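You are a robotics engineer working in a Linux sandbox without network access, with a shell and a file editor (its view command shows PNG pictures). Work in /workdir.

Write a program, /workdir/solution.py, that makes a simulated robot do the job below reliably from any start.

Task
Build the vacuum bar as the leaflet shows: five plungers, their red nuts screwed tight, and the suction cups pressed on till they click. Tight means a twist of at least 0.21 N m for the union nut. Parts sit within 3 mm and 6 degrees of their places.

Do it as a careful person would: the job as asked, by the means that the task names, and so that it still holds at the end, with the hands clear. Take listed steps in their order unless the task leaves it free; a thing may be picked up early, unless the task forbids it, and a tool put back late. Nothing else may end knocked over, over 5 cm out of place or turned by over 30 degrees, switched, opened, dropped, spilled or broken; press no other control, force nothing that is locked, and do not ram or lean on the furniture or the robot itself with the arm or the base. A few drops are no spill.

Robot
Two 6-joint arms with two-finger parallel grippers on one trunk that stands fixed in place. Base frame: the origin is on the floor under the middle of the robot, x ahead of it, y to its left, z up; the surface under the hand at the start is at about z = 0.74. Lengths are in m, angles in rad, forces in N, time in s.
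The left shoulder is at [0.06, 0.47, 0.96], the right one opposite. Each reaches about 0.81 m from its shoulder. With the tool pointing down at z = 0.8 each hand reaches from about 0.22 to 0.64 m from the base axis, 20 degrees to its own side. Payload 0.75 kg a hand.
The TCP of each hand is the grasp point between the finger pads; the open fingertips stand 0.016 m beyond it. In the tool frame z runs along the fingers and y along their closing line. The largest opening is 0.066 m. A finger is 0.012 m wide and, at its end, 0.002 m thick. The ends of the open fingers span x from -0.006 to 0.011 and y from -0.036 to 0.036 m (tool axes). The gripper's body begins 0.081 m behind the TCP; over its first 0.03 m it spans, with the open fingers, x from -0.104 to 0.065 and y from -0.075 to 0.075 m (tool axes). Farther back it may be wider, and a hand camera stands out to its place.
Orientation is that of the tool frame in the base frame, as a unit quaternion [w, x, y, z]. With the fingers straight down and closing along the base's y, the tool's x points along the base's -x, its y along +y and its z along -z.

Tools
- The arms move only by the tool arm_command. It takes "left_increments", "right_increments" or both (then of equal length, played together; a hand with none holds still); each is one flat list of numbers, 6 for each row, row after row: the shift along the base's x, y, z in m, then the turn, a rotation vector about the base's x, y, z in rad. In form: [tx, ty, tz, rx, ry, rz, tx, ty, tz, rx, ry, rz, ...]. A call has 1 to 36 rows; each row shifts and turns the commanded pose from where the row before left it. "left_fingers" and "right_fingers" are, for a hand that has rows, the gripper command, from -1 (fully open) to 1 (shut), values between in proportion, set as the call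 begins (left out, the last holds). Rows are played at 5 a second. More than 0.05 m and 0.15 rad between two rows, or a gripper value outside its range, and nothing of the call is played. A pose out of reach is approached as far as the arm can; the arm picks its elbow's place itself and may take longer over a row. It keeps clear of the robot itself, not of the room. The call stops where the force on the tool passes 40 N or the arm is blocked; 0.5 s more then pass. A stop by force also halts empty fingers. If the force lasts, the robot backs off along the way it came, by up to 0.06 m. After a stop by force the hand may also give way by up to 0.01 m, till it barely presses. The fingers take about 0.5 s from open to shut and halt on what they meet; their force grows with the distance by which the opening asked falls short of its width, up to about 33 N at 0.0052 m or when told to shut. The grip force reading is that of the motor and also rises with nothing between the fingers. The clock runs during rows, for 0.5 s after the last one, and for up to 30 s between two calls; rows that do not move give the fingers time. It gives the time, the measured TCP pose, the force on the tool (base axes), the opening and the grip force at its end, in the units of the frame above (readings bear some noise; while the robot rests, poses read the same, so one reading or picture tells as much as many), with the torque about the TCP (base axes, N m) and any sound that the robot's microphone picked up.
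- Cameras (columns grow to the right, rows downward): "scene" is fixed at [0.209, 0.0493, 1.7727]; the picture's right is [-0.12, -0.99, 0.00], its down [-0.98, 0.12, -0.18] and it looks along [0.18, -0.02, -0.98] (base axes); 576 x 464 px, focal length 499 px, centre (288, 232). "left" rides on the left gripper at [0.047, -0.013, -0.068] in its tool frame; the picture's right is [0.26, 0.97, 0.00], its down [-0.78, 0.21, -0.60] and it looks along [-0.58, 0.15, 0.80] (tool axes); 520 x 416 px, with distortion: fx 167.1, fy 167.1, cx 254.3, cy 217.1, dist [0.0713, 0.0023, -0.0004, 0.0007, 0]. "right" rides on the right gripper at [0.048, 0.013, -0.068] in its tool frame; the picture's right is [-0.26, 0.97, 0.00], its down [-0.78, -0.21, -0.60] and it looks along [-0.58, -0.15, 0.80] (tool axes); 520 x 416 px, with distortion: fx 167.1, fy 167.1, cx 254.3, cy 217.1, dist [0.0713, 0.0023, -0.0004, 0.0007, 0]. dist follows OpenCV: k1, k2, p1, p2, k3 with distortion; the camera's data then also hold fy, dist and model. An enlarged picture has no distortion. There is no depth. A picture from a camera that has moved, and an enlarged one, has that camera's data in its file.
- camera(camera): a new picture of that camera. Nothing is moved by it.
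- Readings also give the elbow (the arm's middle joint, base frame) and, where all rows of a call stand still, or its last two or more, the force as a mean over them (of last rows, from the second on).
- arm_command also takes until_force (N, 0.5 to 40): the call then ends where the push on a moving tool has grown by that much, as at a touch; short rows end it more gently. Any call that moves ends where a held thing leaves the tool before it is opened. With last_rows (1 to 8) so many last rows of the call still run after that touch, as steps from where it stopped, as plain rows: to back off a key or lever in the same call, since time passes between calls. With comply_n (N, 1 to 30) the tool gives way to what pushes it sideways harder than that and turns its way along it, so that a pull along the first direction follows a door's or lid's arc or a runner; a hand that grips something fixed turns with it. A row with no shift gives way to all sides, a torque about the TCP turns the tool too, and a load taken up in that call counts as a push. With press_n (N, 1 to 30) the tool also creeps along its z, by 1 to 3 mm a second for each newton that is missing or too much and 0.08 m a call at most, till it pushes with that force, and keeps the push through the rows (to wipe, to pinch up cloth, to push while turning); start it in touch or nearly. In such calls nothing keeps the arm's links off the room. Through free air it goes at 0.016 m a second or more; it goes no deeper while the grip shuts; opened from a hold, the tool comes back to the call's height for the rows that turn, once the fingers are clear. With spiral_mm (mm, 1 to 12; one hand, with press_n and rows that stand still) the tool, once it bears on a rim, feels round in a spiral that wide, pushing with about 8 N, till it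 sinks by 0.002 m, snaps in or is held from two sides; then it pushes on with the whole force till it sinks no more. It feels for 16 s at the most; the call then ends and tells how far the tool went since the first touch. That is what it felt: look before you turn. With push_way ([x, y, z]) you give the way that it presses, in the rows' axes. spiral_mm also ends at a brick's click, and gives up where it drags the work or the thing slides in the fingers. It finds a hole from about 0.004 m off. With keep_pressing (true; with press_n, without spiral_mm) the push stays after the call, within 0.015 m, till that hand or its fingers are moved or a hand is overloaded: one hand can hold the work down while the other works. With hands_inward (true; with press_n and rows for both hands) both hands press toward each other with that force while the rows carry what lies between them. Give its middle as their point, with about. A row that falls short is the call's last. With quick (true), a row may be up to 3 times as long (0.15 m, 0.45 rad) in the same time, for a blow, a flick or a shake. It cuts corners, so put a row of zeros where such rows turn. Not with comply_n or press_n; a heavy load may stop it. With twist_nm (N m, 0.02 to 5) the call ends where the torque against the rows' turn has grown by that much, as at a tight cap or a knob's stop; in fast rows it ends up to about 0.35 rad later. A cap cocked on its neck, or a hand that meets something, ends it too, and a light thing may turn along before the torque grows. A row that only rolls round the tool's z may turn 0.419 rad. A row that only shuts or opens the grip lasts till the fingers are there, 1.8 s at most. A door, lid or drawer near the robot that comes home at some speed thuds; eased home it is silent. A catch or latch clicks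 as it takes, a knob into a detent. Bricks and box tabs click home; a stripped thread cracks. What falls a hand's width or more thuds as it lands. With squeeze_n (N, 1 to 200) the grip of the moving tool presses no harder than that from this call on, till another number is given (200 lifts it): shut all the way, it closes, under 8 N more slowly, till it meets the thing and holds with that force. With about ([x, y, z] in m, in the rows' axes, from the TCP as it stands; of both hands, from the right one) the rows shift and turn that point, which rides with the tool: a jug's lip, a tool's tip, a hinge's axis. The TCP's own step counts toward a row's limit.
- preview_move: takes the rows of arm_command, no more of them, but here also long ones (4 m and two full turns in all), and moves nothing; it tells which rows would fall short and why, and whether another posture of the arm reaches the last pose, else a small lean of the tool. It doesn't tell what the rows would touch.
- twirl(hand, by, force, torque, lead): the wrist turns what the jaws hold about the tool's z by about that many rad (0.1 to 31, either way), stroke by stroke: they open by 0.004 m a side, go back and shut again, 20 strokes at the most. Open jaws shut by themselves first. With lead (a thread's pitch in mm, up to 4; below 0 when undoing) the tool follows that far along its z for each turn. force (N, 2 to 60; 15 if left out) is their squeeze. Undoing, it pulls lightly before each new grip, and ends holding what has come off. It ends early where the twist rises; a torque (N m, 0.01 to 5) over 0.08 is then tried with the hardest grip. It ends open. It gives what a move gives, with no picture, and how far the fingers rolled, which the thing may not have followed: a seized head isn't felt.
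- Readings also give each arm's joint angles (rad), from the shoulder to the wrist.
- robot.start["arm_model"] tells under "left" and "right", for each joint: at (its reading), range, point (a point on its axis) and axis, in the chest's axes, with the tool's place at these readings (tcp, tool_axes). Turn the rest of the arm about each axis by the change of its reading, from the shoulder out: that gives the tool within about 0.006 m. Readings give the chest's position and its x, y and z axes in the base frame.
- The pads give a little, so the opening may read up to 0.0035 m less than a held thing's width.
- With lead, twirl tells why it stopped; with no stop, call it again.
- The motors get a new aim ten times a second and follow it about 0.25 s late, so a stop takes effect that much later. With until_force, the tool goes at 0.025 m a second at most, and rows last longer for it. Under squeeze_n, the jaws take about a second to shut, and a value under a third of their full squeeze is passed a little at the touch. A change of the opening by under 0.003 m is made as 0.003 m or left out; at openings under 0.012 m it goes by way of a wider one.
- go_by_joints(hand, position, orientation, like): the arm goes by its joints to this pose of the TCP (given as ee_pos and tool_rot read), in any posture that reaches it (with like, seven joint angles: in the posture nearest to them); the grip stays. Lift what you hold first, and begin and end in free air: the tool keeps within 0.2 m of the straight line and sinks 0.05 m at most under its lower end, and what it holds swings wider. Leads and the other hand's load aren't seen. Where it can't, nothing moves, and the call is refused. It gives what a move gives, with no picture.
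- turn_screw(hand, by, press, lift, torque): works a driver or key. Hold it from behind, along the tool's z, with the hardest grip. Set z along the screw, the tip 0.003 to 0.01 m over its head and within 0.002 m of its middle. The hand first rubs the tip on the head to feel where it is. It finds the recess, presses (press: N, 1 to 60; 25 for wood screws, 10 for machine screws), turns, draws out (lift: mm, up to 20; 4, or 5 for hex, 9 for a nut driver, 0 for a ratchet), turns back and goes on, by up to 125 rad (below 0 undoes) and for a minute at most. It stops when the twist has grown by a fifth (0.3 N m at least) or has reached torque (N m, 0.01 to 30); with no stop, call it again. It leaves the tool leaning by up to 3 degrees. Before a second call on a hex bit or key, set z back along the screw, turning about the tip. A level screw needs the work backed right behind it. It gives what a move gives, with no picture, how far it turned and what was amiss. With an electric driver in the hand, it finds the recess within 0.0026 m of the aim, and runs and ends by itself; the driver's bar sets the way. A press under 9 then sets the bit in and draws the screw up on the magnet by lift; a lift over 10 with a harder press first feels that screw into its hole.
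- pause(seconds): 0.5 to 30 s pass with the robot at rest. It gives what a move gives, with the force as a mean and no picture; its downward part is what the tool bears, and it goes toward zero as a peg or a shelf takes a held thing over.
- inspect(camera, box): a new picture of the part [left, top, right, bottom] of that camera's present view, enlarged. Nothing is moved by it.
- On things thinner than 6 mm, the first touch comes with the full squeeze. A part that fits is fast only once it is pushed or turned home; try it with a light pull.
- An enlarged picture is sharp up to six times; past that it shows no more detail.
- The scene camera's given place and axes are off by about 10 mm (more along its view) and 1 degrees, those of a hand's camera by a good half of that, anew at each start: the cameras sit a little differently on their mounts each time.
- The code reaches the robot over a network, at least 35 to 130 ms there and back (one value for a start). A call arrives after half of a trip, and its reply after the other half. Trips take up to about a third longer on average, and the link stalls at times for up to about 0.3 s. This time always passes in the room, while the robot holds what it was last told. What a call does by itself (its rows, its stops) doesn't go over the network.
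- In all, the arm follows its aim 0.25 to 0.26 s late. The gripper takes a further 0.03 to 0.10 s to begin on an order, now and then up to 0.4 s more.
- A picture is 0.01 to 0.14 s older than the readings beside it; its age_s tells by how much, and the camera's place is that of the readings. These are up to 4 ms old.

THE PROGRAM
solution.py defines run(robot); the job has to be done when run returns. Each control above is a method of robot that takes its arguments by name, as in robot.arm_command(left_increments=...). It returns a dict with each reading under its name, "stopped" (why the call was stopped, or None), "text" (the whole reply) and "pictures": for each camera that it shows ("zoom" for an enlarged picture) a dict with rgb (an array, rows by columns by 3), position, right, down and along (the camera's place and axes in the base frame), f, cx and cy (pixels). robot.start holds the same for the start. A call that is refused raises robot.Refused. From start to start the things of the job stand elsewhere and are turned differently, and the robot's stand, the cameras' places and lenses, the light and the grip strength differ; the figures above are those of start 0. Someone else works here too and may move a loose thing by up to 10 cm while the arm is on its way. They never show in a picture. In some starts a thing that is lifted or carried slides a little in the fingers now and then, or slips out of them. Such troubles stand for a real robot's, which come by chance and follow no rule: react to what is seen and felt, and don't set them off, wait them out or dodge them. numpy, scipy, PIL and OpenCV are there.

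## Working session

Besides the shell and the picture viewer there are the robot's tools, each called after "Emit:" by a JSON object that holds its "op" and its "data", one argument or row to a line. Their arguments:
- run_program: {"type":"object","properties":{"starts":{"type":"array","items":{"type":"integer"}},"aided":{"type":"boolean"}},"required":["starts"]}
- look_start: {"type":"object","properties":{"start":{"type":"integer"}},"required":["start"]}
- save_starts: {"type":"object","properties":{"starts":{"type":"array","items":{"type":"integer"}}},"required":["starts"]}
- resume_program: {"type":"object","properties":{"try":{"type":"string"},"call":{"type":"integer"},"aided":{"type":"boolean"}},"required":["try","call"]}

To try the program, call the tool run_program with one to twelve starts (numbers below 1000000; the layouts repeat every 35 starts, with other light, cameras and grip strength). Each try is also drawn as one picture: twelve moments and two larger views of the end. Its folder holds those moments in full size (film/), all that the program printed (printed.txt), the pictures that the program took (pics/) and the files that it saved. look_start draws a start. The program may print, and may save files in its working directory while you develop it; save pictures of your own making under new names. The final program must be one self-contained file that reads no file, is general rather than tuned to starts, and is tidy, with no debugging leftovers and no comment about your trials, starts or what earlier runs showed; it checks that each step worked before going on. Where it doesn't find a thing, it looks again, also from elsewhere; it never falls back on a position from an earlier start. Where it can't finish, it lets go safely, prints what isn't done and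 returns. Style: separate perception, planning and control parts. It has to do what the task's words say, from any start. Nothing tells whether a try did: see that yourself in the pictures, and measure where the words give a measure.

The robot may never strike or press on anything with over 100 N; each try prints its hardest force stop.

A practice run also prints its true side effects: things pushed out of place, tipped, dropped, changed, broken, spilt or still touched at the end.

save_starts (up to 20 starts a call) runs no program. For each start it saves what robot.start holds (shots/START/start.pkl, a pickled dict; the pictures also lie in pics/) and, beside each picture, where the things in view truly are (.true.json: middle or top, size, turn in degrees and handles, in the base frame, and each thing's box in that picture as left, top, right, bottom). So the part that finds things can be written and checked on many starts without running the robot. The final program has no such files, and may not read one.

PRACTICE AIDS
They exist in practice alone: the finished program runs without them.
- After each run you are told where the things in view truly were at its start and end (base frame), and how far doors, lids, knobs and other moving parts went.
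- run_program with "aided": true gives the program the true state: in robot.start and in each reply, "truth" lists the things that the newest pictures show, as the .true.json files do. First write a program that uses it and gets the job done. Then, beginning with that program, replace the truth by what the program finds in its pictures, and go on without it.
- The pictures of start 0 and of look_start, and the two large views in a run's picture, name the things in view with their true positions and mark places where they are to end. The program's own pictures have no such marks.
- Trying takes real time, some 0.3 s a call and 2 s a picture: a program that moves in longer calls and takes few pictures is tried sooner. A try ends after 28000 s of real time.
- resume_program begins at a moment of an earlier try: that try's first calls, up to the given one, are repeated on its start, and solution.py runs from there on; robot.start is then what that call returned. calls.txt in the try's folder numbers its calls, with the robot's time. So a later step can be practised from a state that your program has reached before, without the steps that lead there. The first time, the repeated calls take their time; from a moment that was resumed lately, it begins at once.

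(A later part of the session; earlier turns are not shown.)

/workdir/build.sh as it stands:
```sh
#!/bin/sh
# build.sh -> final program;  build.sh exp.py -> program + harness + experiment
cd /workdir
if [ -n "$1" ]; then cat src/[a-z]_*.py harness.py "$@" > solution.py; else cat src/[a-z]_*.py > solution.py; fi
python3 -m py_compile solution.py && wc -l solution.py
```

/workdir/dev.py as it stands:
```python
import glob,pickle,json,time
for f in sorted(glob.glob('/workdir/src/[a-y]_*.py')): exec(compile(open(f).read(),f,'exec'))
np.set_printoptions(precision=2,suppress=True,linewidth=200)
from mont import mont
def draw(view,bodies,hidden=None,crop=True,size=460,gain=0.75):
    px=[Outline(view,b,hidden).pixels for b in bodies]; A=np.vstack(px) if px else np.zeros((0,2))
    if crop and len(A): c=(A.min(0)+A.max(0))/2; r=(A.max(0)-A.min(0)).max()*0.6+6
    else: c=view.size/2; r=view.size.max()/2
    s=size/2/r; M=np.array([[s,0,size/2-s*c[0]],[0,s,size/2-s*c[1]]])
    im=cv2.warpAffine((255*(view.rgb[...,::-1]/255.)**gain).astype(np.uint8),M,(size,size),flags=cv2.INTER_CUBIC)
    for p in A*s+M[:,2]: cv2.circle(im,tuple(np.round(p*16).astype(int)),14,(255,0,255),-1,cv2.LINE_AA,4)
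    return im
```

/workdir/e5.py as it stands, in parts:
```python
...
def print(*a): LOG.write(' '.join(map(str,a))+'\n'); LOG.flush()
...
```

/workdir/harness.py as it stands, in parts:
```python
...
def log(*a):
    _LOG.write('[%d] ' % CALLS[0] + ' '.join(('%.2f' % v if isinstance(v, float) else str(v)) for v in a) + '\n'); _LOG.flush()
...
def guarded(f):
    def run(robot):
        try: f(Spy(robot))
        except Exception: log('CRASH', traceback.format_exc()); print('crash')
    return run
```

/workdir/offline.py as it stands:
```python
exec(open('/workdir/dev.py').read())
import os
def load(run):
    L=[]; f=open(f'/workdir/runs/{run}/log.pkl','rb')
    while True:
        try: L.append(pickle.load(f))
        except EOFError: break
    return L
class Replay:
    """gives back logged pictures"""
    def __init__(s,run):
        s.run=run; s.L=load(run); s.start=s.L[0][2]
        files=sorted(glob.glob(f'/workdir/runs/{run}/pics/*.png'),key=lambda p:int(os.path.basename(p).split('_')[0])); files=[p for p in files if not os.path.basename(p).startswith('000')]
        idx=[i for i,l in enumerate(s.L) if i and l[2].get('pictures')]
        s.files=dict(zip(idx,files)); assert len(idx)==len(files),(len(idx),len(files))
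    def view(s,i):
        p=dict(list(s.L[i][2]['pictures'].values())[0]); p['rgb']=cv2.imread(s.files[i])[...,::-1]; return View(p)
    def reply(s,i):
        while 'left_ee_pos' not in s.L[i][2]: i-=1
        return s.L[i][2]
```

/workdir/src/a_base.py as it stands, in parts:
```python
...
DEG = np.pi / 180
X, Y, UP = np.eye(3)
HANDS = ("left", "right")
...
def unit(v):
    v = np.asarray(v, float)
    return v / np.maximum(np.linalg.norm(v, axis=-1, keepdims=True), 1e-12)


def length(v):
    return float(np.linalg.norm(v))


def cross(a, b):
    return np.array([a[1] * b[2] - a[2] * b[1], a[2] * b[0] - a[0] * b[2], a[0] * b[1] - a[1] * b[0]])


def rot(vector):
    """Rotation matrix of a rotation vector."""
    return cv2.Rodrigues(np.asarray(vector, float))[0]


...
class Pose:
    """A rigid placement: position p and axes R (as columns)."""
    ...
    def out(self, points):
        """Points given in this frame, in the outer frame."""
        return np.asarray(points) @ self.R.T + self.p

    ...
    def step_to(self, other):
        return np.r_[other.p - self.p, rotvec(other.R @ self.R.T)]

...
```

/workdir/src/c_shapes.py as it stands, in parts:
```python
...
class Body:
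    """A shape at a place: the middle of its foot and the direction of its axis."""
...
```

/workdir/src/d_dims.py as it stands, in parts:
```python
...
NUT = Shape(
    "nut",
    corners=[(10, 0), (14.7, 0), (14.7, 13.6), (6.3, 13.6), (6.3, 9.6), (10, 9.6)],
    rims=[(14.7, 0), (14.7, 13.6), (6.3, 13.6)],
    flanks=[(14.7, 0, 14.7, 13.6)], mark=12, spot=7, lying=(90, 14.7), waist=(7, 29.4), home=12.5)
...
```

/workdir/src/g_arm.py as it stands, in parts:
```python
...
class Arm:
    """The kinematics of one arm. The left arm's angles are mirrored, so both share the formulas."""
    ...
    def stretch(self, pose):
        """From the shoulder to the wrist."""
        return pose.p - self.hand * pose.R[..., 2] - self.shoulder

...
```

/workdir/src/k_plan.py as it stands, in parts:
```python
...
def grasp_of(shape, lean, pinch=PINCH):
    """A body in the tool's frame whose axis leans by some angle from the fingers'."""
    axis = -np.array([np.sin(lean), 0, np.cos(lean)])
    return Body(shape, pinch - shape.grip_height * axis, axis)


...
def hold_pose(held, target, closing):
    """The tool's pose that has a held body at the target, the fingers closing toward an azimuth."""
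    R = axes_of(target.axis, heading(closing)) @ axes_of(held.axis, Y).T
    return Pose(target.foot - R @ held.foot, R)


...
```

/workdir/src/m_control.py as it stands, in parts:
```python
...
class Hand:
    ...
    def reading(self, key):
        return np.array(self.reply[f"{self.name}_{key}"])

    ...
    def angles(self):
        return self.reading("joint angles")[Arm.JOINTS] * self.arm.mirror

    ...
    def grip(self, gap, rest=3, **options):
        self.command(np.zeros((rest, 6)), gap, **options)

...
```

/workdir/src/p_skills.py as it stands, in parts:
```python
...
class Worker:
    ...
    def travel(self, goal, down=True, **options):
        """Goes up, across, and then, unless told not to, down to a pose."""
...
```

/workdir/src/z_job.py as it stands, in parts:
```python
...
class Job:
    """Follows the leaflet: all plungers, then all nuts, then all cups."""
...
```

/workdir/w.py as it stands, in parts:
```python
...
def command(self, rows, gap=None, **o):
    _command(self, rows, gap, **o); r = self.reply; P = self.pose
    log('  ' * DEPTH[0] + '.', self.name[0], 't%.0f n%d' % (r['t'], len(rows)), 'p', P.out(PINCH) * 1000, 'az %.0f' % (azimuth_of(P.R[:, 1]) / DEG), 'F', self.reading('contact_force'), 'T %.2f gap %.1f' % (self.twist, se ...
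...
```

```bash
cd /workdir && cat > y1.py <<'EOF'
def _go(robot):
    job = Job(robot); w = job.workers['right']; hand = w.hand; arm = hand.arm
    np.set_printoptions(formatter={'float':lambda v:'%5.0f'%v})
    for pose in (hold_pose(grasp_of(NUT, 15*DEG), Body(NUT, [0.448, 0.013, 0.9]), 140*DEG),):
        w.travel(pose); q0 = hand.angles; aim = q0.copy(); p0 = arm.pose(q0)
        def rep(tag):
            log(tag, 'aim', (aim - q0) * 1e3, 'q', (hand.angles - q0) * 1e3, 'p', (hand.reading('ee_pos') - p0.p) * 1e4, 'F', hand.reading('contact_force')*10, 'T', hand.reading('wrist_torque')*100)
        def go(new, tag, n=1, rest=0):
            nonlocal aim
            path = np.linspace(aim, new, n + 1)
            hand.command([arm.pose(a).step_to(arm.pose(b)) for a, b in zip(path, path[1:])] + [np.zeros(6)] * rest); aim = new; rep(tag)
        rep('start')
        for j in (1, 2, 4):
            for k, s in enumerate([1] * 5 + [-1] * 10 + [1] * 5):
                go(aim + 0.006 * s * np.eye(6)[j], 'j%d' % (j + 1))
                if k in (2, 8):
                    go(aim, 'zero row'); hand.reply = robot.pause(seconds=2); rep('pause'); hand.grip(0.05 if k == 2 else 0.06); rep('grip')
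        for n, rest in ((1, 0), (1, 3), (4, 0), (8, 0)):
            for s in (1, -1, -1, 1):
                go(aim + s * np.array([0, .03, .04, 0, -.06, 0]), 'n%d r%d' % (n, rest), n, rest)
                go(aim, '  zero')
run = guarded(_go)
EOF
./build.sh y1.py
```

```text
2019 solution.py
```

Emit:
{"op": "run_program", "data": {
  "starts": [0]
}}

```text
start 0: the program ran to its end; ended at 122 s after 111 calls; force stops 0; side effects: none; picture: runs/015_start0/film.png
truly, at the start (base frame, m): vacuum bar middle [0.444, 0.015, 0.773], turned -87.0 degrees; spring plunger middle [0.3, 0.062, 0.769], turned -174.0 degrees; spring plunger middle [0.621, 0.224, 0.769], turned -70.0 degrees; spring plunger middle [0.38, 0.322, 0.769], turned 131.0 degrees; spring plunger middle [0.669, 0.234, 0.769], turned 10.0 degrees; spring plunger middle [0.349, 0.181, 0.769], turned 105.0 degrees; union nut middle [0.28, 0.189, 0.747], turned 119.0 degrees; suction cup middle [0.535, -0.317, 0.752], turned 138.0 degrees; union nut middle [0.371, -0.33, 0.747], turned 79.0 degrees; suction cup middle [0.289, -0.184, 0.752], turned -104.0 degrees; union nut middle [0.34, -0.065, 0.747], turned 23.0 degrees; suction cup middle [0.574, -0.185, 0.752], turned 173.0 degrees; union nut middle [0.314, -0.236, 0.747], turned 9.0 degrees; suction cup middle [0.571, 0.03, 0.752], turned -174.0 degrees; union nut middle [0.276, -0.333, 0.747], turned -157.0 degrees; suction cup middle [0.551, -0.102, 0.752], turned 20.0 degrees
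truly, at the end (base frame, m): vacuum bar middle [0.444, 0.015, 0.773], turned -87.0 degrees; spring plunger middle [0.3, 0.062, 0.769], turned -174.0 degrees; spring plunger middle [0.621, 0.224, 0.769], turned -70.0 degrees; spring plunger middle [0.38, 0.322, 0.769], turned 131.0 degrees; spring plunger middle [0.669, 0.234, 0.769], turned 10.0 degrees; spring plunger middle [0.349, 0.181, 0.769], turned 105.0 degrees; union nut middle [0.28, 0.189, 0.747], turned 119.0 degrees; suction cup middle [0.535, -0.317, 0.752], turned 138.0 degrees; union nut middle [0.371, -0.33, 0.747], turned 79.0 degrees; suction cup middle [0.289, -0.184, 0.752], turned -104.0 degrees; union nut middle [0.34, -0.065, 0.747], turned 23.0 degrees; suction cup middle [0.574, -0.185, 0.752], turned 173.0 degrees; union nut middle [0.314, -0.236, 0.747], turned 9.0 degrees; suction cup middle [0.571, 0.03, 0.752], turned -174.0 degrees; union nut middle [0.276, -0.333, 0.747], turned -157.0 degrees; suction cup middle [0.551, -0.102, 0.752], turned 20.0 degrees
```

```bash
cd /workdir && cat runs/015_start0/out.txt | sed 's/  */ /g'
```

```text
[1] start aim [ 0 0 0 0 0 0] q [ 0 0 0 0 0 0] p [ -0 3 -3] F [ -98 -133 -16] T [ 1 2 -2]
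[2] j2 aim [ 0 6 0 0 0 0] q [ 0 0 6 0 -13 0] p [ 7 14 -15] F [ 36 42 26] T [ -15 12 0]
[3] j2 aim [ 0 12 0 0 0 0] q [ 0 2 13 -1 -16 0] p [ 4 7 -44] F [ 30 35 27] T [ -6 13 2]
[4] j2 aim [ 0 18 0 0 0 0] q [ 0 9 14 0 -14 0] p [ -5 -3 -102] F [ -71 -93 -9] T [ 5 -17 1]
[5] zero row aim [ 0 18 0 0 0 0] q [ 0 9 14 0 -14 0] p [ -5 -3 -102] F [ -83 -91 -1] T [ 10 -14 -2]
[6] pause aim [ 0 18 0 0 0 0] q [ 0 11 14 0 -14 0] p [ -5 -2 -104] F [ -59 -80 -8] T [ 2 -15 -1]
[7] grip aim [ 0 18 0 0 0 0] q [ 0 11 13 0 -13 0] p [ -7 -4 -105] F [ -99 -109 -12] T [ 15 -15 0]
[8] j2 aim [ 0 24 0 0 0 0] q [ 0 11 14 0 -21 0] p [ -0 8 -110] F [ 24 29 38] T [ -15 14 -3]
[9] j2 aim [ 0 30 0 0 0 0] q [ 0 19 14 2 -18 0] p [ -8 -1 -159] F [ -59 -81 6] T [ -2 -9 -2]
[10] j2 aim [ 0 24 0 0 0 0] q [ 0 19 13 2 -11 0] p [ -13 -6 -157] F [ -109 -138 -23] T [ 13 -18 2]
[11] j2 aim [ 0 18 0 0 0 0] q [ 0 19 11 2 -13 0] p [ -9 -0 -151] F [ 22 24 7] T [ -6 12 4]
[12] j2 aim [ 0 12 0 0 0 0] q [ 0 19 11 2 -13 0] p [ -12 -2 -152] F [ -33 -39 -37] T [ 20 -3 -2]
[13] j2 aim [ 0 6 0 0 0 0] q [ 0 19 14 0 -18 0] p [ -6 2 -157] F [ 83 110 -1] T [ -3 5 0]
[14] zero row aim [ 0 6 0 0 0 0] q [ 0 19 13 0 -18 0] p [ -7 3 -155] F [ 17 38 -20] T [ 9 -17 0]
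[15] pause aim [ 0 6 0 0 0 0] q [ 2 18 13 0 -16 0] p [ -10 3 -147] F [ 28 32 -13] T [ 5 -15 1]
[16] grip aim [ 0 6 0 0 0 0] q [ 2 18 13 0 -14 0] p [ -12 -0 -147] F [ 52 67 18] T [ -14 15 1]
[17] j2 aim [ 0 0 0 0 0 0] q [ 2 18 13 0 -16 0] p [ -8 3 -142] F [ 94 132 -5] T [ -15 12 0]
[18] j2 aim [ 0 -6 0 0 0 0] q [ 2 16 20 0 -18 0] p [ -15 -3 -153] F [ -10 -9 -38] T [ 16 -10 2]
[19] j2 aim [ 0 -12 0 0 0 0] q [ 2 12 9 4 -13 0] p [ -9 8 -103] F [ 83 104 -20] T [ -13 1 -2]
[20] j2 aim [ 0 -18 0 0 0 0] q [ 2 12 0 4 -4 0] p [ -11 8 -76] F [ -12 -7 -41] T [ 18 -11 -2]
[21] j2 aim [ 0 -24 0 0 0 0] q [ 2 -2 7 4 -16 0] p [ 3 21 -15] F [ 131 160 8] T [ -7 18 0]
[22] j2 aim [ 0 -30 0 0 0 0] q [ 2 -5 9 4 -13 0] p [ -3 16 4] F [ 89 114 -14] T [ -10 11 0]
[23] j2 aim [ 0 -24 0 0 0 0] q [ 2 -7 14 0 -16 0] p [ -3 12 3] F [ -5 3 -40] T [ 17 -9 0]
[24] j2 aim [ 0 -18 0 0 0 0] q [ 2 -9 14 2 -14 0] p [ -5 10 5] F [ 8 17 -21] T [ 6 -16 -1]
[25] j2 aim [ 0 -12 0 0 0 0] q [ 2 -9 14 2 -13 0] p [ -7 8 5] F [ -52 -68 -31] T [ 17 -10 -5]
[26] j2 aim [ 0 -6 0 0 0 0] q [ 2 -9 20 2 -21 0] p [ -2 15 -8] F [ 86 94 28] T [ -11 19 -3]
[27] j2 aim [ 0 0 0 0 0 0] q [ 2 -9 23 2 -18 0] p [ -10 2 -20] F [ -97 -120 -17] T [ 14 -16 1]
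[28] j3 aim [ 0 0 6 0 0 0] q [ 2 -7 20 2 -13 0] p [ -10 1 -15] F [ -111 -132 -22] T [ 11 -13 4]
[29] j3 aim [ 0 0 12 0 0 0] q [ 2 -7 18 2 -13 0] p [ -10 1 -16] F [ 8 24 26] T [ -16 5 -5]
[30] j3 aim [ 0 0 18 0 0 0] q [ 2 -7 23 0 -16 0] p [ -9 -5 -31] F [ 3 -4 14] T [ 20 -4 -4]
[31] zero row aim [ 0 0 18 0 0 0] q [ 2 -7 23 0 -16 0] p [ -10 -5 -33] F [ 4 4 16] T [ 19 -2 -2]
[32] pause aim [ 0 0 18 0 0 0] q [ 2 -7 23 0 -14 0] p [ -14 -5 -37] F [ -1 -5 3] T [ 14 -4 5]
[33] grip aim [ 0 0 18 0 0 0] q [ 2 -7 28 0 -18 0] p [ -16 -7 -52] F [ 55 50 29] T [ -20 8 -2]
[34] j3 aim [ 0 0 24 0 0 0] q [ 2 -3 25 0 -6 0] p [ -31 -21 -67] F [ -66 -87 -7] T [ 7 -19 -2]
[35] j3 aim [ 0 0 30 0 0 0] q [ 2 -3 46 2 -18 0] p [ -43 -35 -137] F [ -9 -12 -7] T [ 13 -12 -1]
[36] j3 aim [ 0 0 24 0 0 0] q [ 2 -2 41 2 -11 0] p [ -45 -39 -121] F [ -34 -51 0] T [ -5 8 0]
[37] j3 aim [ 0 0 18 0 0 0] q [ 2 -2 32 2 -14 0] p [ -32 -18 -92] F [ 12 15 4] T [ -17 3 1]
[38] j3 aim [ 0 0 12 0 0 0] q [ 2 -2 25 2 -11 0] p [ -25 -10 -64] F [ -75 -82 -25] T [ 13 -5 2]
[39] j3 aim [ 0 0 6 0 0 0] q [ 2 -2 18 2 -11 0] p [ -18 -3 -48] F [ -95 -108 -25] T [ 21 -8 -1]
[40] zero row aim [ 0 0 6 0 0 0] q [ 2 -2 18 2 -11 0] p [ -18 -2 -46] F [ -90 -118 -17] T [ 20 -6 -2]
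[41] pause aim [ 0 0 6 0 0 0] q [ 2 -2 16 2 -9 0] p [ -16 -1 -44] F [ -65 -86 -20] T [ 16 -5 1]
[42] grip aim [ 0 0 6 0 0 0] q [ 2 -2 14 2 -11 0] p [ -13 2 -34] F [ 38 54 17] T [ -10 17 -2]
[43] j3 aim [ 0 0 0 0 0 0] q [ 2 -2 11 2 -11 0] p [ -11 7 -24] F [ -106 -118 -25] T [ 11 2 1]
[44] j3 aim [ 0 0 -6 0 0 0] q [ 2 -2 4 2 -9 0] p [ -1 18 0] F [ -106 -129 -25] T [ 18 -5 1]
[45] j3 aim [ 0 0 -12 0 0 0] q [ 2 -2 2 2 -11 0] p [ 2 23 2] F [ -76 -90 -25] T [ 9 0 0]
[46] j3 aim [ 0 0 -18 0 0 0] q [ 2 -2 2 2 -19 0] p [ 13 34 7] F [ 43 57 23] T [ -16 6 1]
[47] j3 aim [ 0 0 -24 0 0 0] q [ 2 -2 -3 2 -13 0] p [ 9 34 21] F [ -75 -109 -35] T [ 8 -13 -2]
[48] j3 aim [ 0 0 -30 0 0 0] q [ 2 -2 -17 2 -9 0] p [ 24 51 72] F [ -42 -45 -6] T [ -8 4 1]
[49] j3 aim [ 0 0 -24 0 0 0] q [ 2 -2 -3 2 -26 0] p [ 24 53 31] F [ 81 93 20] T [ -14 18 1]
[50] j3 aim [ 0 0 -18 0 0 0] q [ 2 -2 -3 2 -19 0] p [ 18 43 27] F [ -41 -39 -8] T [ 13 -15 -2]
[51] j3 aim [ 0 0 -12 0 0 0] q [ 2 -2 2 2 -21 0] p [ 13 40 10] F [ 40 44 14] T [ 9 -10 -1]
[52] j3 aim [ 0 0 -6 0 0 0] q [ 2 -2 13 2 -19 0] p [ -3 20 -29] F [ -34 -36 -17] T [ 11 -16 -1]
[53] j3 aim [ 0 0 0 0 0 0] q [ 2 -2 11 2 -9 0] p [ -13 9 -26] F [ -88 -104 -20] T [ 10 -12 1]
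[54] j5 aim [ 0 0 0 0 6 0] q [ 2 -2 21 2 -11 0] p [ -24 -4 -62] F [ -63 -87 -38] T [ 17 -9 -2]
[55] j5 aim [ 0 0 0 0 12 0] q [ 2 -2 23 2 -14 0] p [ -21 -5 -69] F [ 93 109 21] T [ -18 8 -2]
[56] j5 aim [ 0 0 0 0 18 0] q [ 2 -2 11 2 7 0] p [ -32 -17 -38] F [ -89 -110 -32] T [ 13 -14 -1]
[57] zero row aim [ 0 0 0 0 18 0] q [ 2 -2 11 2 7 0] p [ -32 -16 -38] F [ -53 -69 -13] T [ 9 -5 -1]
[58] pause aim [ 0 0 0 0 18 0] q [ 2 0 9 2 7 0] p [ -30 -15 -36] F [ -49 -52 -13] T [ 1 -7 0]
[59] grip aim [ 0 0 0 0 18 0] q [ 2 0 11 2 -2 0] p [ -22 -4 -34] F [ 60 77 18] T [ -9 17 -2]
[60] j5 aim [ 0 0 0 0 24 0] q [ 2 -2 14 2 1 0] p [ -28 -11 -45] F [ 39 55 11] T [ 10 -17 1]
[61] j5 aim [ 0 0 0 0 30 0] q [ 2 0 14 4 12 0] p [ -42 -29 -48] F [ -3 -11 -2] T [ 10 -14 -3]
[62] j5 aim [ 0 0 0 0 24 0] q [ 2 0 14 2 8 0] p [ -37 -24 -47] F [ 47 58 19] T [ -14 17 1]
[63] j5 aim [ 0 0 0 0 18 0] q [ 2 0 14 2 7 0] p [ -38 -22 -47] F [ 9 31 6] T [ -10 13 0]
[64] j5 aim [ 0 0 0 0 12 0] q [ 2 -2 13 4 -4 0] p [ -21 -3 -34] F [ 62 83 20] T [ -18 3 0]
[65] j5 aim [ 0 0 0 0 6 0] q [ 2 -2 13 4 -7 0] p [ -16 5 -35] F [ 39 57 21] T [ -11 17 -4]
[66] zero row aim [ 0 0 0 0 6 0] q [ 2 -2 13 4 -9 0] p [ -16 5 -36] F [ 45 60 10] T [ -10 15 -2]
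[67] pause aim [ 0 0 0 0 6 0] q [ 2 -2 14 4 -9 0] p [ -17 4 -38] F [ 36 42 16] T [ -10 13 2]
[68] grip aim [ 0 0 0 0 6 0] q [ 2 -2 14 4 -9 0] p [ -16 5 -39] F [ 15 27 5] T [ -13 21 -1]
[69] j5 aim [ 0 0 0 0 0 0] q [ 2 -2 13 4 -9 0] p [ -15 7 -35] F [ -84 -104 -23] T [ 18 -5 -1]
[70] j5 aim [ 0 0 0 0 -6 0] q [ 2 2 -5 4 -6 0] p [ -0 26 8] F [ -21 -28 5] T [ -6 14 -3]
[71] j5 aim [ 0 0 0 0 -12 0] q [ 2 2 2 4 -21 0] p [ 10 37 -8] F [ 57 77 27] T [ -11 21 -5]
[72] j5 aim [ 0 0 0 0 -18 0] q [ 2 2 6 4 -30 0] p [ 19 45 -13] F [ 57 84 29] T [ -15 17 1]
[73] j5 aim [ 0 0 0 0 -24 0] q [ 2 2 7 4 -39 0] p [ 27 56 -15] F [ 62 83 25] T [ -14 14 0]
[74] j5 aim [ 0 0 0 0 -30 0] q [ 2 2 11 2 -40 0] p [ 28 58 -23] F [ 23 22 20] T [ -13 17 2]
[75] j5 aim [ 0 0 0 0 -24 0] q [ 2 2 20 2 -47 0] p [ 22 53 -49] F [ 92 109 10] T [ -11 18 -1]
[76] j5 aim [ 0 0 0 0 -18 0] q [ 2 2 14 2 -33 0] p [ 12 38 -40] F [ -39 -39 -14] T [ 16 -16 2]
[77] j5 aim [ 0 0 0 0 -12 0] q [ 2 2 18 2 -35 0] p [ 9 35 -48] F [ 90 107 18] T [ -18 8 4]
[78] j5 aim [ 0 0 0 0 -6 0] q [ 2 0 20 4 -25 0] p [ -3 17 -67] F [ -4 -15 -20] T [ 13 -10 0]
[79] j5 aim [ 0 0 0 0 0 0] q [ 2 0 20 4 -25 0] p [ -4 17 -67] F [ 57 74 3] T [ -11 4 -5]
[80] n1 r0 aim [ 0 30 40 0 -60 0] q [ 2 12 58 2 -77 -2] p [ 5 25 -244] F [ 12 14 26] T [ -10 15 1]
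[81] zero aim [ 0 30 40 0 -60 0] q [ 2 12 60 2 -79 -2] p [ 5 24 -249] F [ 19 24 29] T [ -9 15 -4]
[82] n1 r0 aim [ 0 0 0 0 0 0] q [ 2 12 2 2 -6 -2] p [ -12 8 -85] F [ -63 -82 -26] T [ 8 -14 0]
[83] zero aim [ 0 0 0 0 0 0] q [ 2 12 2 2 -4 -2] p [ -13 7 -82] F [ -57 -60 -20] T [ 14 -15 -2]
[84] n1 r0 aim [ 0 -30 -40 0 60 0] q [ 2 -2 -31 2 47 -2] p [ -28 -16 96] F [ 6 15 -37] T [ 9 -13 -3]
[85] zero aim [ 0 -30 -40 0 60 0] q [ 2 -3 -33 2 49 -2] p [ -30 -16 106] F [ 8 6 -50] T [ 16 -14 3]
[86] n1 r0 aim [ 0 0 0 0 0 0] q [ 2 -3 11 2 -9 -2] p [ -10 8 -8] F [ 63 68 19] T [ -20 3 -2]
[87] zero aim [ 0 0 0 0 0 0] q [ 2 -3 11 2 -11 -2] p [ -9 9 -10] F [ 58 65 26] T [ -22 6 2]
[88] n1 r3 aim [ 0 30 40 0 -60 0] q [ 2 16 53 2 -79 -2] p [ 14 36 -246] F [ 9 17 35] T [ -15 9 -1]
[89] zero aim [ 0 30 40 0 -60 0] q [ 2 16 53 2 -79 -2] p [ 13 35 -249] F [ 23 21 31] T [ -18 13 -4]
[90] n1 r3 aim [ 0 0 0 0 0 0] q [ 2 16 6 2 -9 -2] p [ -13 7 -120] F [ -48 -57 -36] T [ 17 -15 2]
[91] zero aim [ 0 0 0 0 0 0] q [ 2 16 6 2 -9 -2] p [ -13 8 -116] F [ -28 -43 -37] T [ 13 -11 1]
[92] n1 r3 aim [ 0 -30 -40 0 60 0] q [ 2 0 -36 2 52 -2] p [ -33 -14 93] F [ 9 13 -45] T [ 15 -11 0]
[93] zero aim [ 0 -30 -40 0 60 0] q [ 2 0 -36 2 52 -2] p [ -32 -13 98] F [ 18 6 -43] T [ 15 -11 0]
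[94] n1 r3 aim [ 0 0 0 0 0 0] q [ 2 0 -7 2 -6 -2] p [ 6 30 25] F [ 11 1 17] T [ -2 -3 1]
[95] zero aim [ 0 0 0 0 0 0] q [ 2 0 -7 2 -6 -2] p [ 6 30 24] F [ -46 -60 6] T [ 0 -7 -3]
[96] n4 r0 aim [ 0 30 40 0 -60 0] q [ 2 19 44 2 -70 -2] p [ 11 35 -242] F [ 9 3 35] T [ -13 20 2]
[97] zero aim [ 0 30 40 0 -60 0] q [ 2 21 44 2 -70 -2] p [ 10 34 -246] F [ 6 0 43] T [ -7 18 -2]
[98] n4 r0 aim [ 0 0 0 0 0 0] q [ 2 21 9 2 -7 -2] p [ -18 1 -151] F [ -32 -28 -38] T [ 20 -9 0]
[99] zero aim [ 0 0 0 0 0 0] q [ 2 19 9 2 -7 -2] p [ -18 2 -148] F [ 21 34 -21] T [ -15 15 0]
[100] n4 r0 aim [ 0 -30 -40 0 60 0] q [ 2 -3 -26 0 47 -2] p [ -35 -22 89] F [ 8 -2 -46] T [ 17 -5 0]
[101] zero aim [ 0 -30 -40 0 60 0] q [ 2 -3 -28 0 49 -2] p [ -37 -21 94] F [ 13 11 -45] T [ 18 -7 1]
[102] n4 r0 aim [ 0 0 0 0 0 0] q [ 2 -5 14 0 -16 -2] p [ -5 16 -13] F [ 50 64 27] T [ -14 14 3]
[103] zero aim [ 0 0 0 0 0 0] q [ 2 -5 16 0 -18 -2] p [ -5 16 -18] F [ 60 77 27] T [ -10 14 -1]
[104] n8 r0 aim [ 0 30 40 0 -60 0] q [ 2 11 67 2 -82 -2] p [ 1 27 -250] F [ 17 30 43] T [ -18 7 3]
[105] zero aim [ 0 30 40 0 -60 0] q [ 2 11 67 2 -84 -2] p [ 1 26 -255] F [ 17 33 42] T [ -23 4 2]
[106] n8 r0 aim [ 0 0 0 0 0 0] q [ 2 11 16 2 -14 -2] p [ -20 4 -115] F [ -37 -57 -35] T [ 17 -8 -2]
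[107] zero aim [ 0 0 0 0 0 0] q [ 2 11 14 2 -14 -2] p [ -19 5 -111] F [ -51 -54 -34] T [ 19 -7 -2]
[108] n8 r0 aim [ 0 -30 -40 0 60 0] q [ 2 4 -40 2 56 -2] p [ -35 -13 93] F [ 13 22 -44] T [ 14 -13 -3]
[109] zero aim [ 0 -30 -40 0 60 0] q [ 2 4 -41 2 56 -2] p [ -33 -14 99] F [ 28 36 -45] T [ 11 -8 -1]
[110] n8 r0 aim [ 0 0 0 0 0 0] q [ 2 2 9 2 -7 -2] p [ -16 9 -44] F [ -86 -104 -32] T [ 12 1 -2]
[111] zero aim [ 0 0 0 0 0 0] q [ 2 2 7 2 -7 -2] p [ -12 13 -35] F [ -89 -113 -21] T [ 16 0 -5]
```

```bash
cd /workdir && cat > an_cmd.py <<'EOF'
exec(open('/workdir/offline.py').read())
import sys
def quat(q): return Rotation.from_quat(np.r_[q[1:],q[0]]).as_matrix()
def track(run):
    L=load(run); start=L[0][2]; out=[]
    arms={n:Arm(start,n) for n in HANDS}
    C={n:Pose(start[n+'_ee_pos'],quat(start[n+'_tool_rot'])) for n in HANDS}
    for i,(name,kw,r) in enumerate(L):
        if name!='arm_command': continue
        n='left' if 'left_increments' in kw else 'right'; arm=arms[n]
        rows=np.reshape(kw[n+'_increments'],(-1,6)); C0=C[n]
        for row in rows: C[n]=Pose(C[n].p+row[:3],rot(row[3:])@C[n].R)
        M=Pose(r[n+'_ee_pos'],quat(r[n+'_tool_rot']))
        q=np.array(r[n+'_joint angles'])[Arm.JOINTS]*arm.mirror
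        rad=unit((M.p-arm.shoulder)*[1,1,0]); B=np.array([rad,cross(UP,rad),UP])
        e=M.step_to(C[n]); reset=bool(r['stopped']) or 'out of reach' in r['text']
        out.append(dict(i=i,n=n,rows=rows,q=q,e=np.r_[B@e[:3],B@e[3:]],step=B@(C[n].p-C0.p),last=B@rows[np.abs(rows).sum(1)>0][-1,:3] if rows.any() else np.zeros(3),dist=length((M.p-arm.shoulder)[:2]),span=length(arm.stretch(M)),eq=arm.angles(C[n])-q,kw={k:v for k,v in kw.items() if 'incr' not in k},reset=reset,r=r,F=B@r[n+'_contact_force'],M=M,C=C[n],arm=arm))
        if reset: C[n]=M
    return out
if __name__=='__main__':
    np.set_printoptions(formatter={'float':lambda v:'%5.1f'%v})
    for s in track(sys.argv[1]):
        if int(sys.argv[2])<=s['i']<=int(sys.argv[3]):
            print(s['i'],s['n'][0],'%2d'%len(s['rows']),'sp %.0f'%(s['span']*1e3),'step',np.clip(s['step']*1e3,-99,99),'e',s['e']*1e3,'eq',(s['eq']*1e3).round().astype(int).tolist(),'G' if s['kw'] else '','RESET'*s['reset'])
EOF
./py an_cmd.py 014_start0 1 200 | sed 's/  */ /g'
```

```text
1 r 20 sp 357 step [ 58.3 -99.0 1.0] e [ -0.4 -0.1 -4.7 -15.2 -12.3 -0.3] eq [12, -10, 23, -17, -28, 12] 
2 l 9 sp 510 step [ 61.8 30.6 -17.8] e [ 1.9 0.9 -4.1 5.0 7.5 3.2] eq [1, 12, -3, 5, 1, -3] 
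3 l 3 sp 510 step [ 0.0 0.0 0.0] e [ 1.7 1.1 -3.5 4.9 4.4 4.7] eq [1, 11, -5, 5, 1, -3] G 
6 l 3 sp 510 step [ 0.0 0.0 0.0] e [ 1.6 1.1 -3.0 4.9 4.4 4.7] eq [1, 11, -5, 5, 1, -3] G 
16 l 8 sp 463 step [-62.7 -42.5 -32.1] e [ -0.1 1.0 5.0 4.6 -17.3 1.3] eq [0, -14, 4, 6, -7, -5] 
23 l 10 sp 466 step [ 99.0 99.0 -19.6] e [ 5.3 -1.6 0.8 10.0 -16.0 7.9] eq [-10, 6, -8, 22, -18, -27] 
28 l 12 sp 485 step [ 9.9 99.0 -1.0] e [ 2.7 -0.7 -0.4 15.3 -21.4 5.9] eq [-7, -9, 15, 6, -33, -1] 
30 l 21 sp 381 step [-99.0 -99.0 20.5] e [ -1.0 -1.0 -1.8 -1.3 0.7 0.3] eq [-3, 0, 7, 1, -6, -7] 
32 l 16 sp 355 step [ -9.6 99.0 55.6] e [ -1.8 0.1 -5.0 15.3 -1.7 3.5] eq [-15, -9, 22, 19, -18, -20] 
33 r 22 sp 510 step [ 99.0 99.0 -29.1] e [ 3.9 0.1 3.0 -0.1 -8.6 -5.4] eq [1, 10, -22, -3, 5, 4] 
34 r 3 sp 510 step [ 0.0 0.0 0.0] e [ 3.5 0.4 3.2 2.7 -8.1 -3.0] eq [1, 6, -20, -1, 5, 4] G 
37 r 3 sp 510 step [ 0.0 0.0 0.0] e [ 3.7 0.4 3.1 1.2 -10.1 -4.9] eq [1, 6, -18, -1, 3, 6] G 
41 r 8 sp 463 step [-65.8 49.0 -27.5] e [ -0.7 0.8 4.9 -1.1 -10.9 4.8] eq [3, -12, 3, -2, -2, 1] 
43 r 10 sp 468 step [ 99.0 -99.0 -22.4] e [ 3.9 1.1 2.6 -9.5 -16.9 -7.0] eq [7, 2, -5, -22, -16, 22] 
45 r 12 sp 486 step [ 12.4 -99.0 -3.3] e [ 3.2 1.2 3.5 -19.2 -24.4 -5.5] eq [10, -12, 6, -13, -29, 9] 
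47 r 21 sp 387 step [-99.0 99.0 27.9] e [ -2.1 0.3 -0.2 0.1 3.5 -2.3] eq [3, -5, 7, 1, 2, 6] 
49 r 16 sp 356 step [ -7.0 -99.0 53.0] e [ -1.4 0.6 -3.3 -11.0 -1.5 -3.5] eq [15, -7, 17, -14, -13, 20] 
50 l 23 sp 581 step [ 99.0 -99.0 -99.0] e [ 4.5 0.8 3.8 19.8 -11.9 3.9] eq [-6, 10, -28, 22, 5, -12] G 
53 l 4 sp 571 step [ -1.9 -2.7 -65.2] e [ 1.2 -0.7 -2.5 11.4 -5.8 0.8] eq [-4, 3, 4, 13, -14, -9] 
55 l 2 sp 564 step [ 0.3 -1.0 -37.1] e [ 2.8 -1.0 -2.2 12.7 -4.3 2.0] eq [-6, 11, -16, 17, -1, -15] 
57 l 1 sp 565 step [ 3.4 2.9 -0.4] e [ 5.6 1.2 1.8 17.8 -7.8 6.6] eq [-4, 16, -37, 24, 11, -20] 
58 l 1 sp 568 step [ 1.5 2.2 0.0] e [ 4.9 2.5 1.6 14.0 -13.1 10.0] eq [-1, 7, -19, 18, -3, -16] 
59 l 3 sp 569 step [ 0.0 0.0 0.0] e [ 3.8 2.4 1.6 13.6 -9.1 6.0] eq [-1, 7, -19, 18, 4, -13] G 
60 l 10 sp 598 step [ 0.2 -0.4 99.0] e [ 1.6 1.9 3.9 16.1 -11.4 8.6] eq [-3, -5, -1, 17, -6, -8] 
62 l 11 sp 564 step [ 38.9 -99.0 -37.0] e [ 1.7 3.4 -0.1 13.2 -3.6 10.2] eq [1, 5, -8, 18, 0, -13] 
65 l 2 sp 558 step [ 1.3 2.7 -29.6] e [ 2.1 0.7 -3.4 13.9 -2.1 7.8] eq [-5, 9, -4, 19, -8, -16] 
67 l 1 sp 556 step [ 0.6 -3.6 -15.0] e [ 2.1 -0.8 -4.2 14.2 -3.5 0.2] eq [-7, 9, -4, 19, -10, -13] 
69 l 1 sp 555 step [ 0.5 -1.3 4.5] e [ 3.0 -1.8 2.9 17.2 -12.2 0.3] eq [-10, -1, -8, 21, -5, -16] 
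71 l 1 sp 556 step [ 1.5 -1.0 5.7] e [ 5.5 -1.1 8.4 13.7 -23.5 1.7] eq [-7, -3, -19, 17, -1, -14] 
73 l 1 sp 557 step [ 0.9 0.4 -0.4] e [ 5.0 2.2 5.3 14.8 -19.9 7.1] eq [-2, 0, -16, 17, -4, -13] 
75 l 7 sp 554 step [ -2.2 3.8 -20.4] e [ 2.0 1.8 -1.2 17.9 -2.4 6.0] eq [-4, 8, -9, 21, -1, -16] 
76 l 3 sp 552 step [ -1.1 -3.1 -10.2] e [ 1.0 -0.9 -3.8 19.2 5.6 0.7] eq [-9, 11, -9, 22, 1, -18] 
77 l 1 sp 552 step [ 0.6 1.0 1.5] e [ 1.4 0.1 -2.2 18.1 1.6 5.1] eq [-7, 8, -9, 21, 3, -17] 
78 l 3 sp 552 step [ 0.0 0.0 0.0] e [ 1.5 0.0 -1.6 18.1 1.6 5.1] eq [-5, 8, -10, 21, 3, -17] G 
80 l 6 sp 566 step [ 4.0 -2.2 78.6] e [ 3.6 -1.3 20.9 12.9 -40.1 -1.4] eq [-7, -31, -7, 16, -4, -10] 
81 l 18 sp 390 step [-99.0 99.0 0.2] e [ 1.7 2.4 2.1 14.0 -12.9 -0.8] eq [-2, -6, 1, 15, -10, -7] G 
84 l 5 sp 368 step [ -2.8 3.6 -92.3] e [ 1.0 -0.3 -5.9 15.3 3.5 -2.5] eq [-9, 18, -2, 19, -12, -19] 
86 l 2 sp 364 step [ 1.3 -2.6 -35.8] e [ 1.0 -1.1 -7.5 15.2 2.3 -0.2] eq [-11, 22, -1, 21, -20, -29] 
88 l 1 sp 363 step [ 0.5 -0.7 -5.8] e [ 0.4 -0.8 -6.2 13.3 5.0 -6.4] eq [-11, 19, -3, 20, -11, -19] 
89 l 1 sp 363 step [ 6.7 0.6 10.2] e [ 8.0 0.9 4.2 13.8 -23.5 6.0] eq [-6, -3, -15, 19, -5, -24] 
90 l 1 sp 363 step [ 0.1 1.6 1.5] e [ 7.7 1.9 4.9 20.1 -21.1 -1.6] eq [-5, -4, -16, 29, -2, -25] 
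91 l 1 sp 363 step [ 0.2 1.3 0.7] e [ 8.2 1.6 4.4 17.3 -22.7 -5.1] eq [-6, -4, -18, 24, -4, -19] 
92 l 3 sp 363 step [ 0.0 0.0 0.0] e [ 7.7 1.5 3.9 16.8 -20.7 -5.1] eq [-6, -3, -16, 24, -4, -19] G 
93 l 10 sp 408 step [ -3.0 -2.1 99.0] e [ 3.5 0.9 5.3 17.2 -22.0 -2.2] eq [-7, -9, -6, 17, -7, -12] 
95 l 20 sp 565 step [ 99.0 -99.0 -50.9] e [ 2.2 -0.1 -3.5 15.2 1.7 1.1] eq [-6, 13, -12, 16, -1, -9] 
98 l 2 sp 562 step [ 0.7 -0.1 -24.3] e [ 1.4 -1.7 -4.3 21.4 -5.0 -5.5] eq [-11, 5, 7, 21, -16, -11] 
100 l 1 sp 555 step [ -0.5 -2.5 -9.8] e [ 2.9 -1.0 2.7 19.4 -10.0 -5.3] eq [-9, 0, -9, 19, -2, -7] 
102 l 1 sp 559 step [ 3.3 1.1 13.1] e [ 5.1 1.2 8.3 17.5 -28.5 -2.0] eq [-4, -11, -9, 17, -10, -6] 
104 l 1 sp 558 step [ -0.1 2.9 -2.7] e [ 3.0 1.9 7.2 19.8 -22.8 -0.8] eq [-4, -13, 2, 21, -10, -7] 
106 l 1 sp 556 step [ -3.3 -2.5 -1.3] e [ 2.4 0.4 8.8 19.9 -17.2 1.5] eq [-6, -15, -3, 19, -2, -12] 
108 l 5 sp 555 step [ -0.8 1.4 -22.6] e [ 1.1 1.5 -3.7 20.8 -5.1 1.6] eq [-5, 5, 6, 21, -14, -14] 
109 l 4 sp 552 step [ -0.6 -0.4 -9.5] e [ 0.5 0.9 -4.8 14.1 6.7 6.2] eq [-3, 13, -6, 13, 0, -12] 
110 l 1 sp 552 step [ 1.0 -0.2 3.9] e [ 1.5 0.7 -0.7 13.8 -1.1 1.6] eq [-4, 6, -8, 13, 0, -9] 
111 l 3 sp 552 step [ 0.0 0.0 0.0] e [ 1.7 0.6 -0.5 12.6 -3.7 1.6] eq [-4, 6, -8, 13, 0, -11] G 
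113 l 5 sp 567 step [ 1.7 -0.3 72.3] e [ 2.7 0.6 16.0 15.4 -38.6 -2.9] eq [-4, -35, 7, 14, -14, -5] 
114 l 14 sp 442 step [-99.0 4.0 -0.1] e [ 1.7 1.4 3.9 17.3 -27.5 4.9] eq [-5, -16, 10, 17, -21, -15] G 
117 l 4 sp 420 step [ -1.5 2.8 -88.8] e [ 0.6 2.6 -7.0 20.0 7.3 -3.6] eq [-3, 19, -3, 24, -9, -15] 
119 l 2 sp 418 step [ 1.0 -1.1 -37.7] e [ 2.0 2.1 -6.2 15.1 3.3 0.5] eq [-2, 19, -8, 20, -9, -16] 
121 l 1 sp 418 step [ 5.1 1.8 -1.5] e [ 6.1 2.2 -3.3 19.6 -6.9 -2.4] eq [-4, 18, -19, 25, -8, -19] 
122 l 1 sp 419 step [ -0.0 -3.3 2.9] e [ 5.5 0.2 -1.5 11.3 -7.4 -3.6] eq [-4, 13, -16, 13, -5, -12] 
123 l 3 sp 419 step [ 0.0 0.0 0.0] e [ 5.2 1.3 -1.7 17.6 -6.8 -3.7] eq [-4, 13, -14, 22, -7, -17] G 
124 l 10 sp 458 step [ -0.7 0.1 99.0] e [ 3.6 1.0 8.8 17.7 -27.9 -2.4] eq [-6, -16, -8, 21, -5, -11] 
126 l 11 sp 521 step [ 80.2 37.6 -47.9] e [ -0.1 1.5 -3.3 13.1 1.6 -1.6] eq [-2, 2, 5, 14, -7, -7] 
129 l 2 sp 510 step [ -2.9 -2.2 -28.0] e [ 1.9 -0.3 -3.4 18.9 3.4 -1.8] eq [-8, 13, -8, 18, -2, -13] 
131 l 1 sp 510 step [ 2.3 -0.8 -12.6] e [ 3.5 -0.1 -3.3 15.6 -8.3 -5.1] eq [-7, 10, -6, 17, -13, -7] 
133 l 1 sp 509 step [ 3.4 1.2 8.3] e [ 4.8 0.5 5.8 23.3 -23.7 -4.5] eq [-8, -9, -5, 23, -12, -13] 
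135 l 6 sp 507 step [ -2.4 -1.2 -20.8] e [ 2.8 -0.4 -3.9 16.9 -3.2 0.3] eq [-7, 11, -6, 18, -8, -15] 
136 l 3 sp 506 step [ -0.5 1.2 -9.2] e [ 1.7 0.3 -4.9 22.3 -2.4 -2.8] eq [-9, 10, -2, 24, -11, -16] 
137 l 1 sp 506 step [ 0.8 0.1 0.7] e [ 2.5 0.5 -3.9 22.1 -4.8 -4.3] eq [-8, 10, -4, 24, -11, -14] 
138 l 3 sp 506 step [ 0.0 0.0 0.0] e [ 2.3 0.3 -3.5 15.2 -2.9 -4.1] eq [-5, 10, -5, 17, -8, -7] G 
140 l 6 sp 520 step [ 3.3 -0.5 75.2] e [ 6.0 0.5 14.8 15.7 -37.1 -4.7] eq [-5, -19, -19, 14, 2, -6] 
141 l 19 sp 362 step [-80.9 99.0 99.0] e [ -0.1 0.3 -5.1 20.0 -5.3 3.6] eq [-17, -5, 21, 22, -23, -18] 
142 r 23 sp 585 step [ 99.0 99.0 -99.0] e [ 3.7 -3.2 2.3 -14.2 -8.8 -4.8] eq [-1, 14, -34, -14, 11, 5] G 
145 r 4 sp 573 step [ 2.5 -2.7 -64.3] e [ 2.9 -1.5 0.6 -12.1 -3.4 -3.4] eq [2, 11, -22, -13, 8, 10] 
147 r 2 sp 571 step [ 0.1 2.2 -33.9] e [ 1.8 -1.0 -1.4 -18.4 -0.2 0.7] eq [4, 10, -14, -20, 3, 10] 
149 r 1 sp 571 step [ -0.8 0.6 -6.0] e [ 1.0 -0.0 -1.5 -17.9 -0.5 2.5] eq [7, 10, -15, -22, 5, 12] 
150 r 3 sp 570 step [ 0.0 0.0 0.0] e [ 1.4 -0.6 -1.0 -15.7 2.8 2.5] eq [5, 10, -15, -17, 7, 8] G 
151 r 10 sp 599 step [ 1.8 0.1 99.0] e [ 2.9 -0.6 4.8 -11.0 -11.2 -0.2] eq [4, 22, -57, -12, 26, 2] 
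153 r 14 sp 528 step [-10.8 -99.0 -37.6] e [ 1.6 1.1 -2.0 -14.2 0.6 -3.4] eq [8, 8, -6, -17, -2, 17] 
156 r 2 sp 519 step [ -1.0 3.8 -33.6] e [ 2.7 -0.3 -2.4 -19.5 -1.9 -1.0] eq [6, 12, -12, -20, -3, 14] 
158 r 1 sp 518 step [ 1.4 -4.1 -11.8] e [ 3.6 -2.3 -2.4 -17.2 -6.3 4.3] eq [4, 11, -11, -21, -7, 7] 
160 r 1 sp 517 step [ 1.3 -1.9 2.8] e [ 3.5 -1.0 0.9 -17.9 -7.3 0.1] eq [4, 5, -13, -18, -2, 12] 
162 r 1 sp 518 step [ 1.2 4.8 6.9] e [ 5.4 1.6 7.8 -16.1 -20.2 -1.0] eq [10, -4, -20, -17, 4, 18] 
164 r 1 sp 518 step [ 1.7 -3.4 4.5] e [ 6.6 -0.8 11.2 -17.7 -27.7 1.0] eq [6, -9, -20, -22, 0, 13] 
166 r 6 sp 518 step [ -3.7 0.7 -25.4] e [ 0.4 -0.1 -8.1 -12.0 -0.3 2.5] eq [4, 12, 8, -15, -19, 10] 
167 r 1 sp 517 step [ 0.3 0.4 22.8] e [ 4.8 0.1 16.2 -9.6 -30.1 -5.2] eq [5, -24, -12, -11, 4, 13] 
169 r 3 sp 526 step [ 2.9 -0.3 -12.7] e [ 5.2 -0.4 1.8 -14.4 -12.4 -3.3] eq [5, 9, -22, -18, 1, 15] 
170 r 1 sp 529 step [ 1.1 0.7 17.0] e [ 6.5 0.1 12.1 -18.4 -32.8 -0.2] eq [6, -14, -16, -21, -2, 15] 
172 r 1 sp 529 step [ -0.7 -1.8 -0.3] e [ 5.1 -1.8 10.7 -18.6 -32.8 -5.0] eq [3, -17, -4, -22, -10, 18] 
174 r 1 sp 529 step [ -1.3 -0.9 -2.0] e [ 3.2 -2.1 8.4 -19.0 -28.5 -2.9] eq [4, -18, 5, -23, -14, 16] 
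176 r 1 sp 527 step [ -1.8 0.3 -1.8] e [ 2.9 -1.9 10.6 -20.0 -24.5 1.8] eq [5, -18, -2, -21, -4, 9] 
178 r 6 sp 524 step [ -2.0 0.6 -21.4] e [ 1.7 -1.1 -2.3 -16.5 0.5 0.8] eq [5, 8, -7, -18, -3, 12] 
179 r 4 sp 524 step [ 3.0 1.5 -6.1] e [ 3.3 0.3 -1.2 -17.7 -8.3 4.9] eq [8, 7, -8, -19, -7, 12] 
180 r 1 sp 523 step [ -0.0 -0.0 3.9] e [ 3.5 0.3 4.5 -16.9 -12.1 0.3] eq [6, -3, -12, -19, 0, 15] 
181 r 3 sp 523 step [ 0.0 0.0 0.0] e [ 3.6 0.2 4.5 -16.9 -12.1 0.3] eq [6, -3, -12, -19, 0, 15] G 
183 r 6 sp 535 step [ 0.4 -0.7 69.9] e [ 5.0 -0.4 18.1 -17.7 -36.9 -2.0] eq [6, -23, -19, -20, 5, 13] 
184 r 20 sp 363 step [-78.0 -99.0 99.0] e [ -1.2 -0.6 -3.4 -13.7 0.9 -3.4] eq [12, -3, 15, -17, -11, 15] 
185 l 23 sp 584 step [ 99.0 -99.0 -99.0] e [ 5.5 3.8 5.7 16.1 -17.1 9.7] eq [1, 12, -37, 20, 7, -12] G 
188 l 3 sp 574 step [ -1.1 4.9 -61.9] e [ 2.3 2.0 -1.3 13.2 -2.1 9.4] eq [-2, 10, -15, 21, 4, -18] 
190 l 2 sp 569 step [ -0.5 -2.9 -38.9] e [ 4.1 -1.0 -1.2 21.7 -0.9 5.7] eq [-9, 21, -36, 33, 14, -27] 
192 l 1 sp 571 step [ 0.8 -3.0 -5.6] e [ 6.4 -0.1 3.5 18.0 -8.9 3.1] eq [-7, 18, -48, 28, 19, -19] 
193 l 1 sp 573 step [ 8.6 1.6 19.3] e [ 9.7 2.1 16.8 12.4 -33.1 8.5] eq [0, -3, -43, 20, 12, -17] 
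194 l 1 sp 572 step [ -2.1 1.9 -1.6] e [ 6.9 2.2 14.8 17.0 -22.2 11.8] eq [-2, -7, -31, 27, 14, -24] 
195 l 1 sp 571 step [ -3.2 -1.7 -0.9] e [ 7.6 -0.6 18.1 19.5 -24.8 6.8] eq [-8, -9, -36, 32, 21, -27] 
196 l 3 sp 571 step [ 0.0 0.0 0.0] e [ 9.0 -0.7 18.0 18.4 -31.0 8.6] eq [-8, -9, -34, 32, 10, -25] G 
197 l 10 sp 598 step [ -2.0 -2.6 99.0] e [ 3.2 0.1 9.0 16.9 -16.6 1.6] eq [-5, 6, -38, 18, 14, -6] 
199 l 13 sp 577 step [ 92.4 -99.0 -37.7] e [ 3.1 3.7 2.9 18.9 -8.2 8.8] eq [-2, 7, -18, 24, 4, -14] 
```

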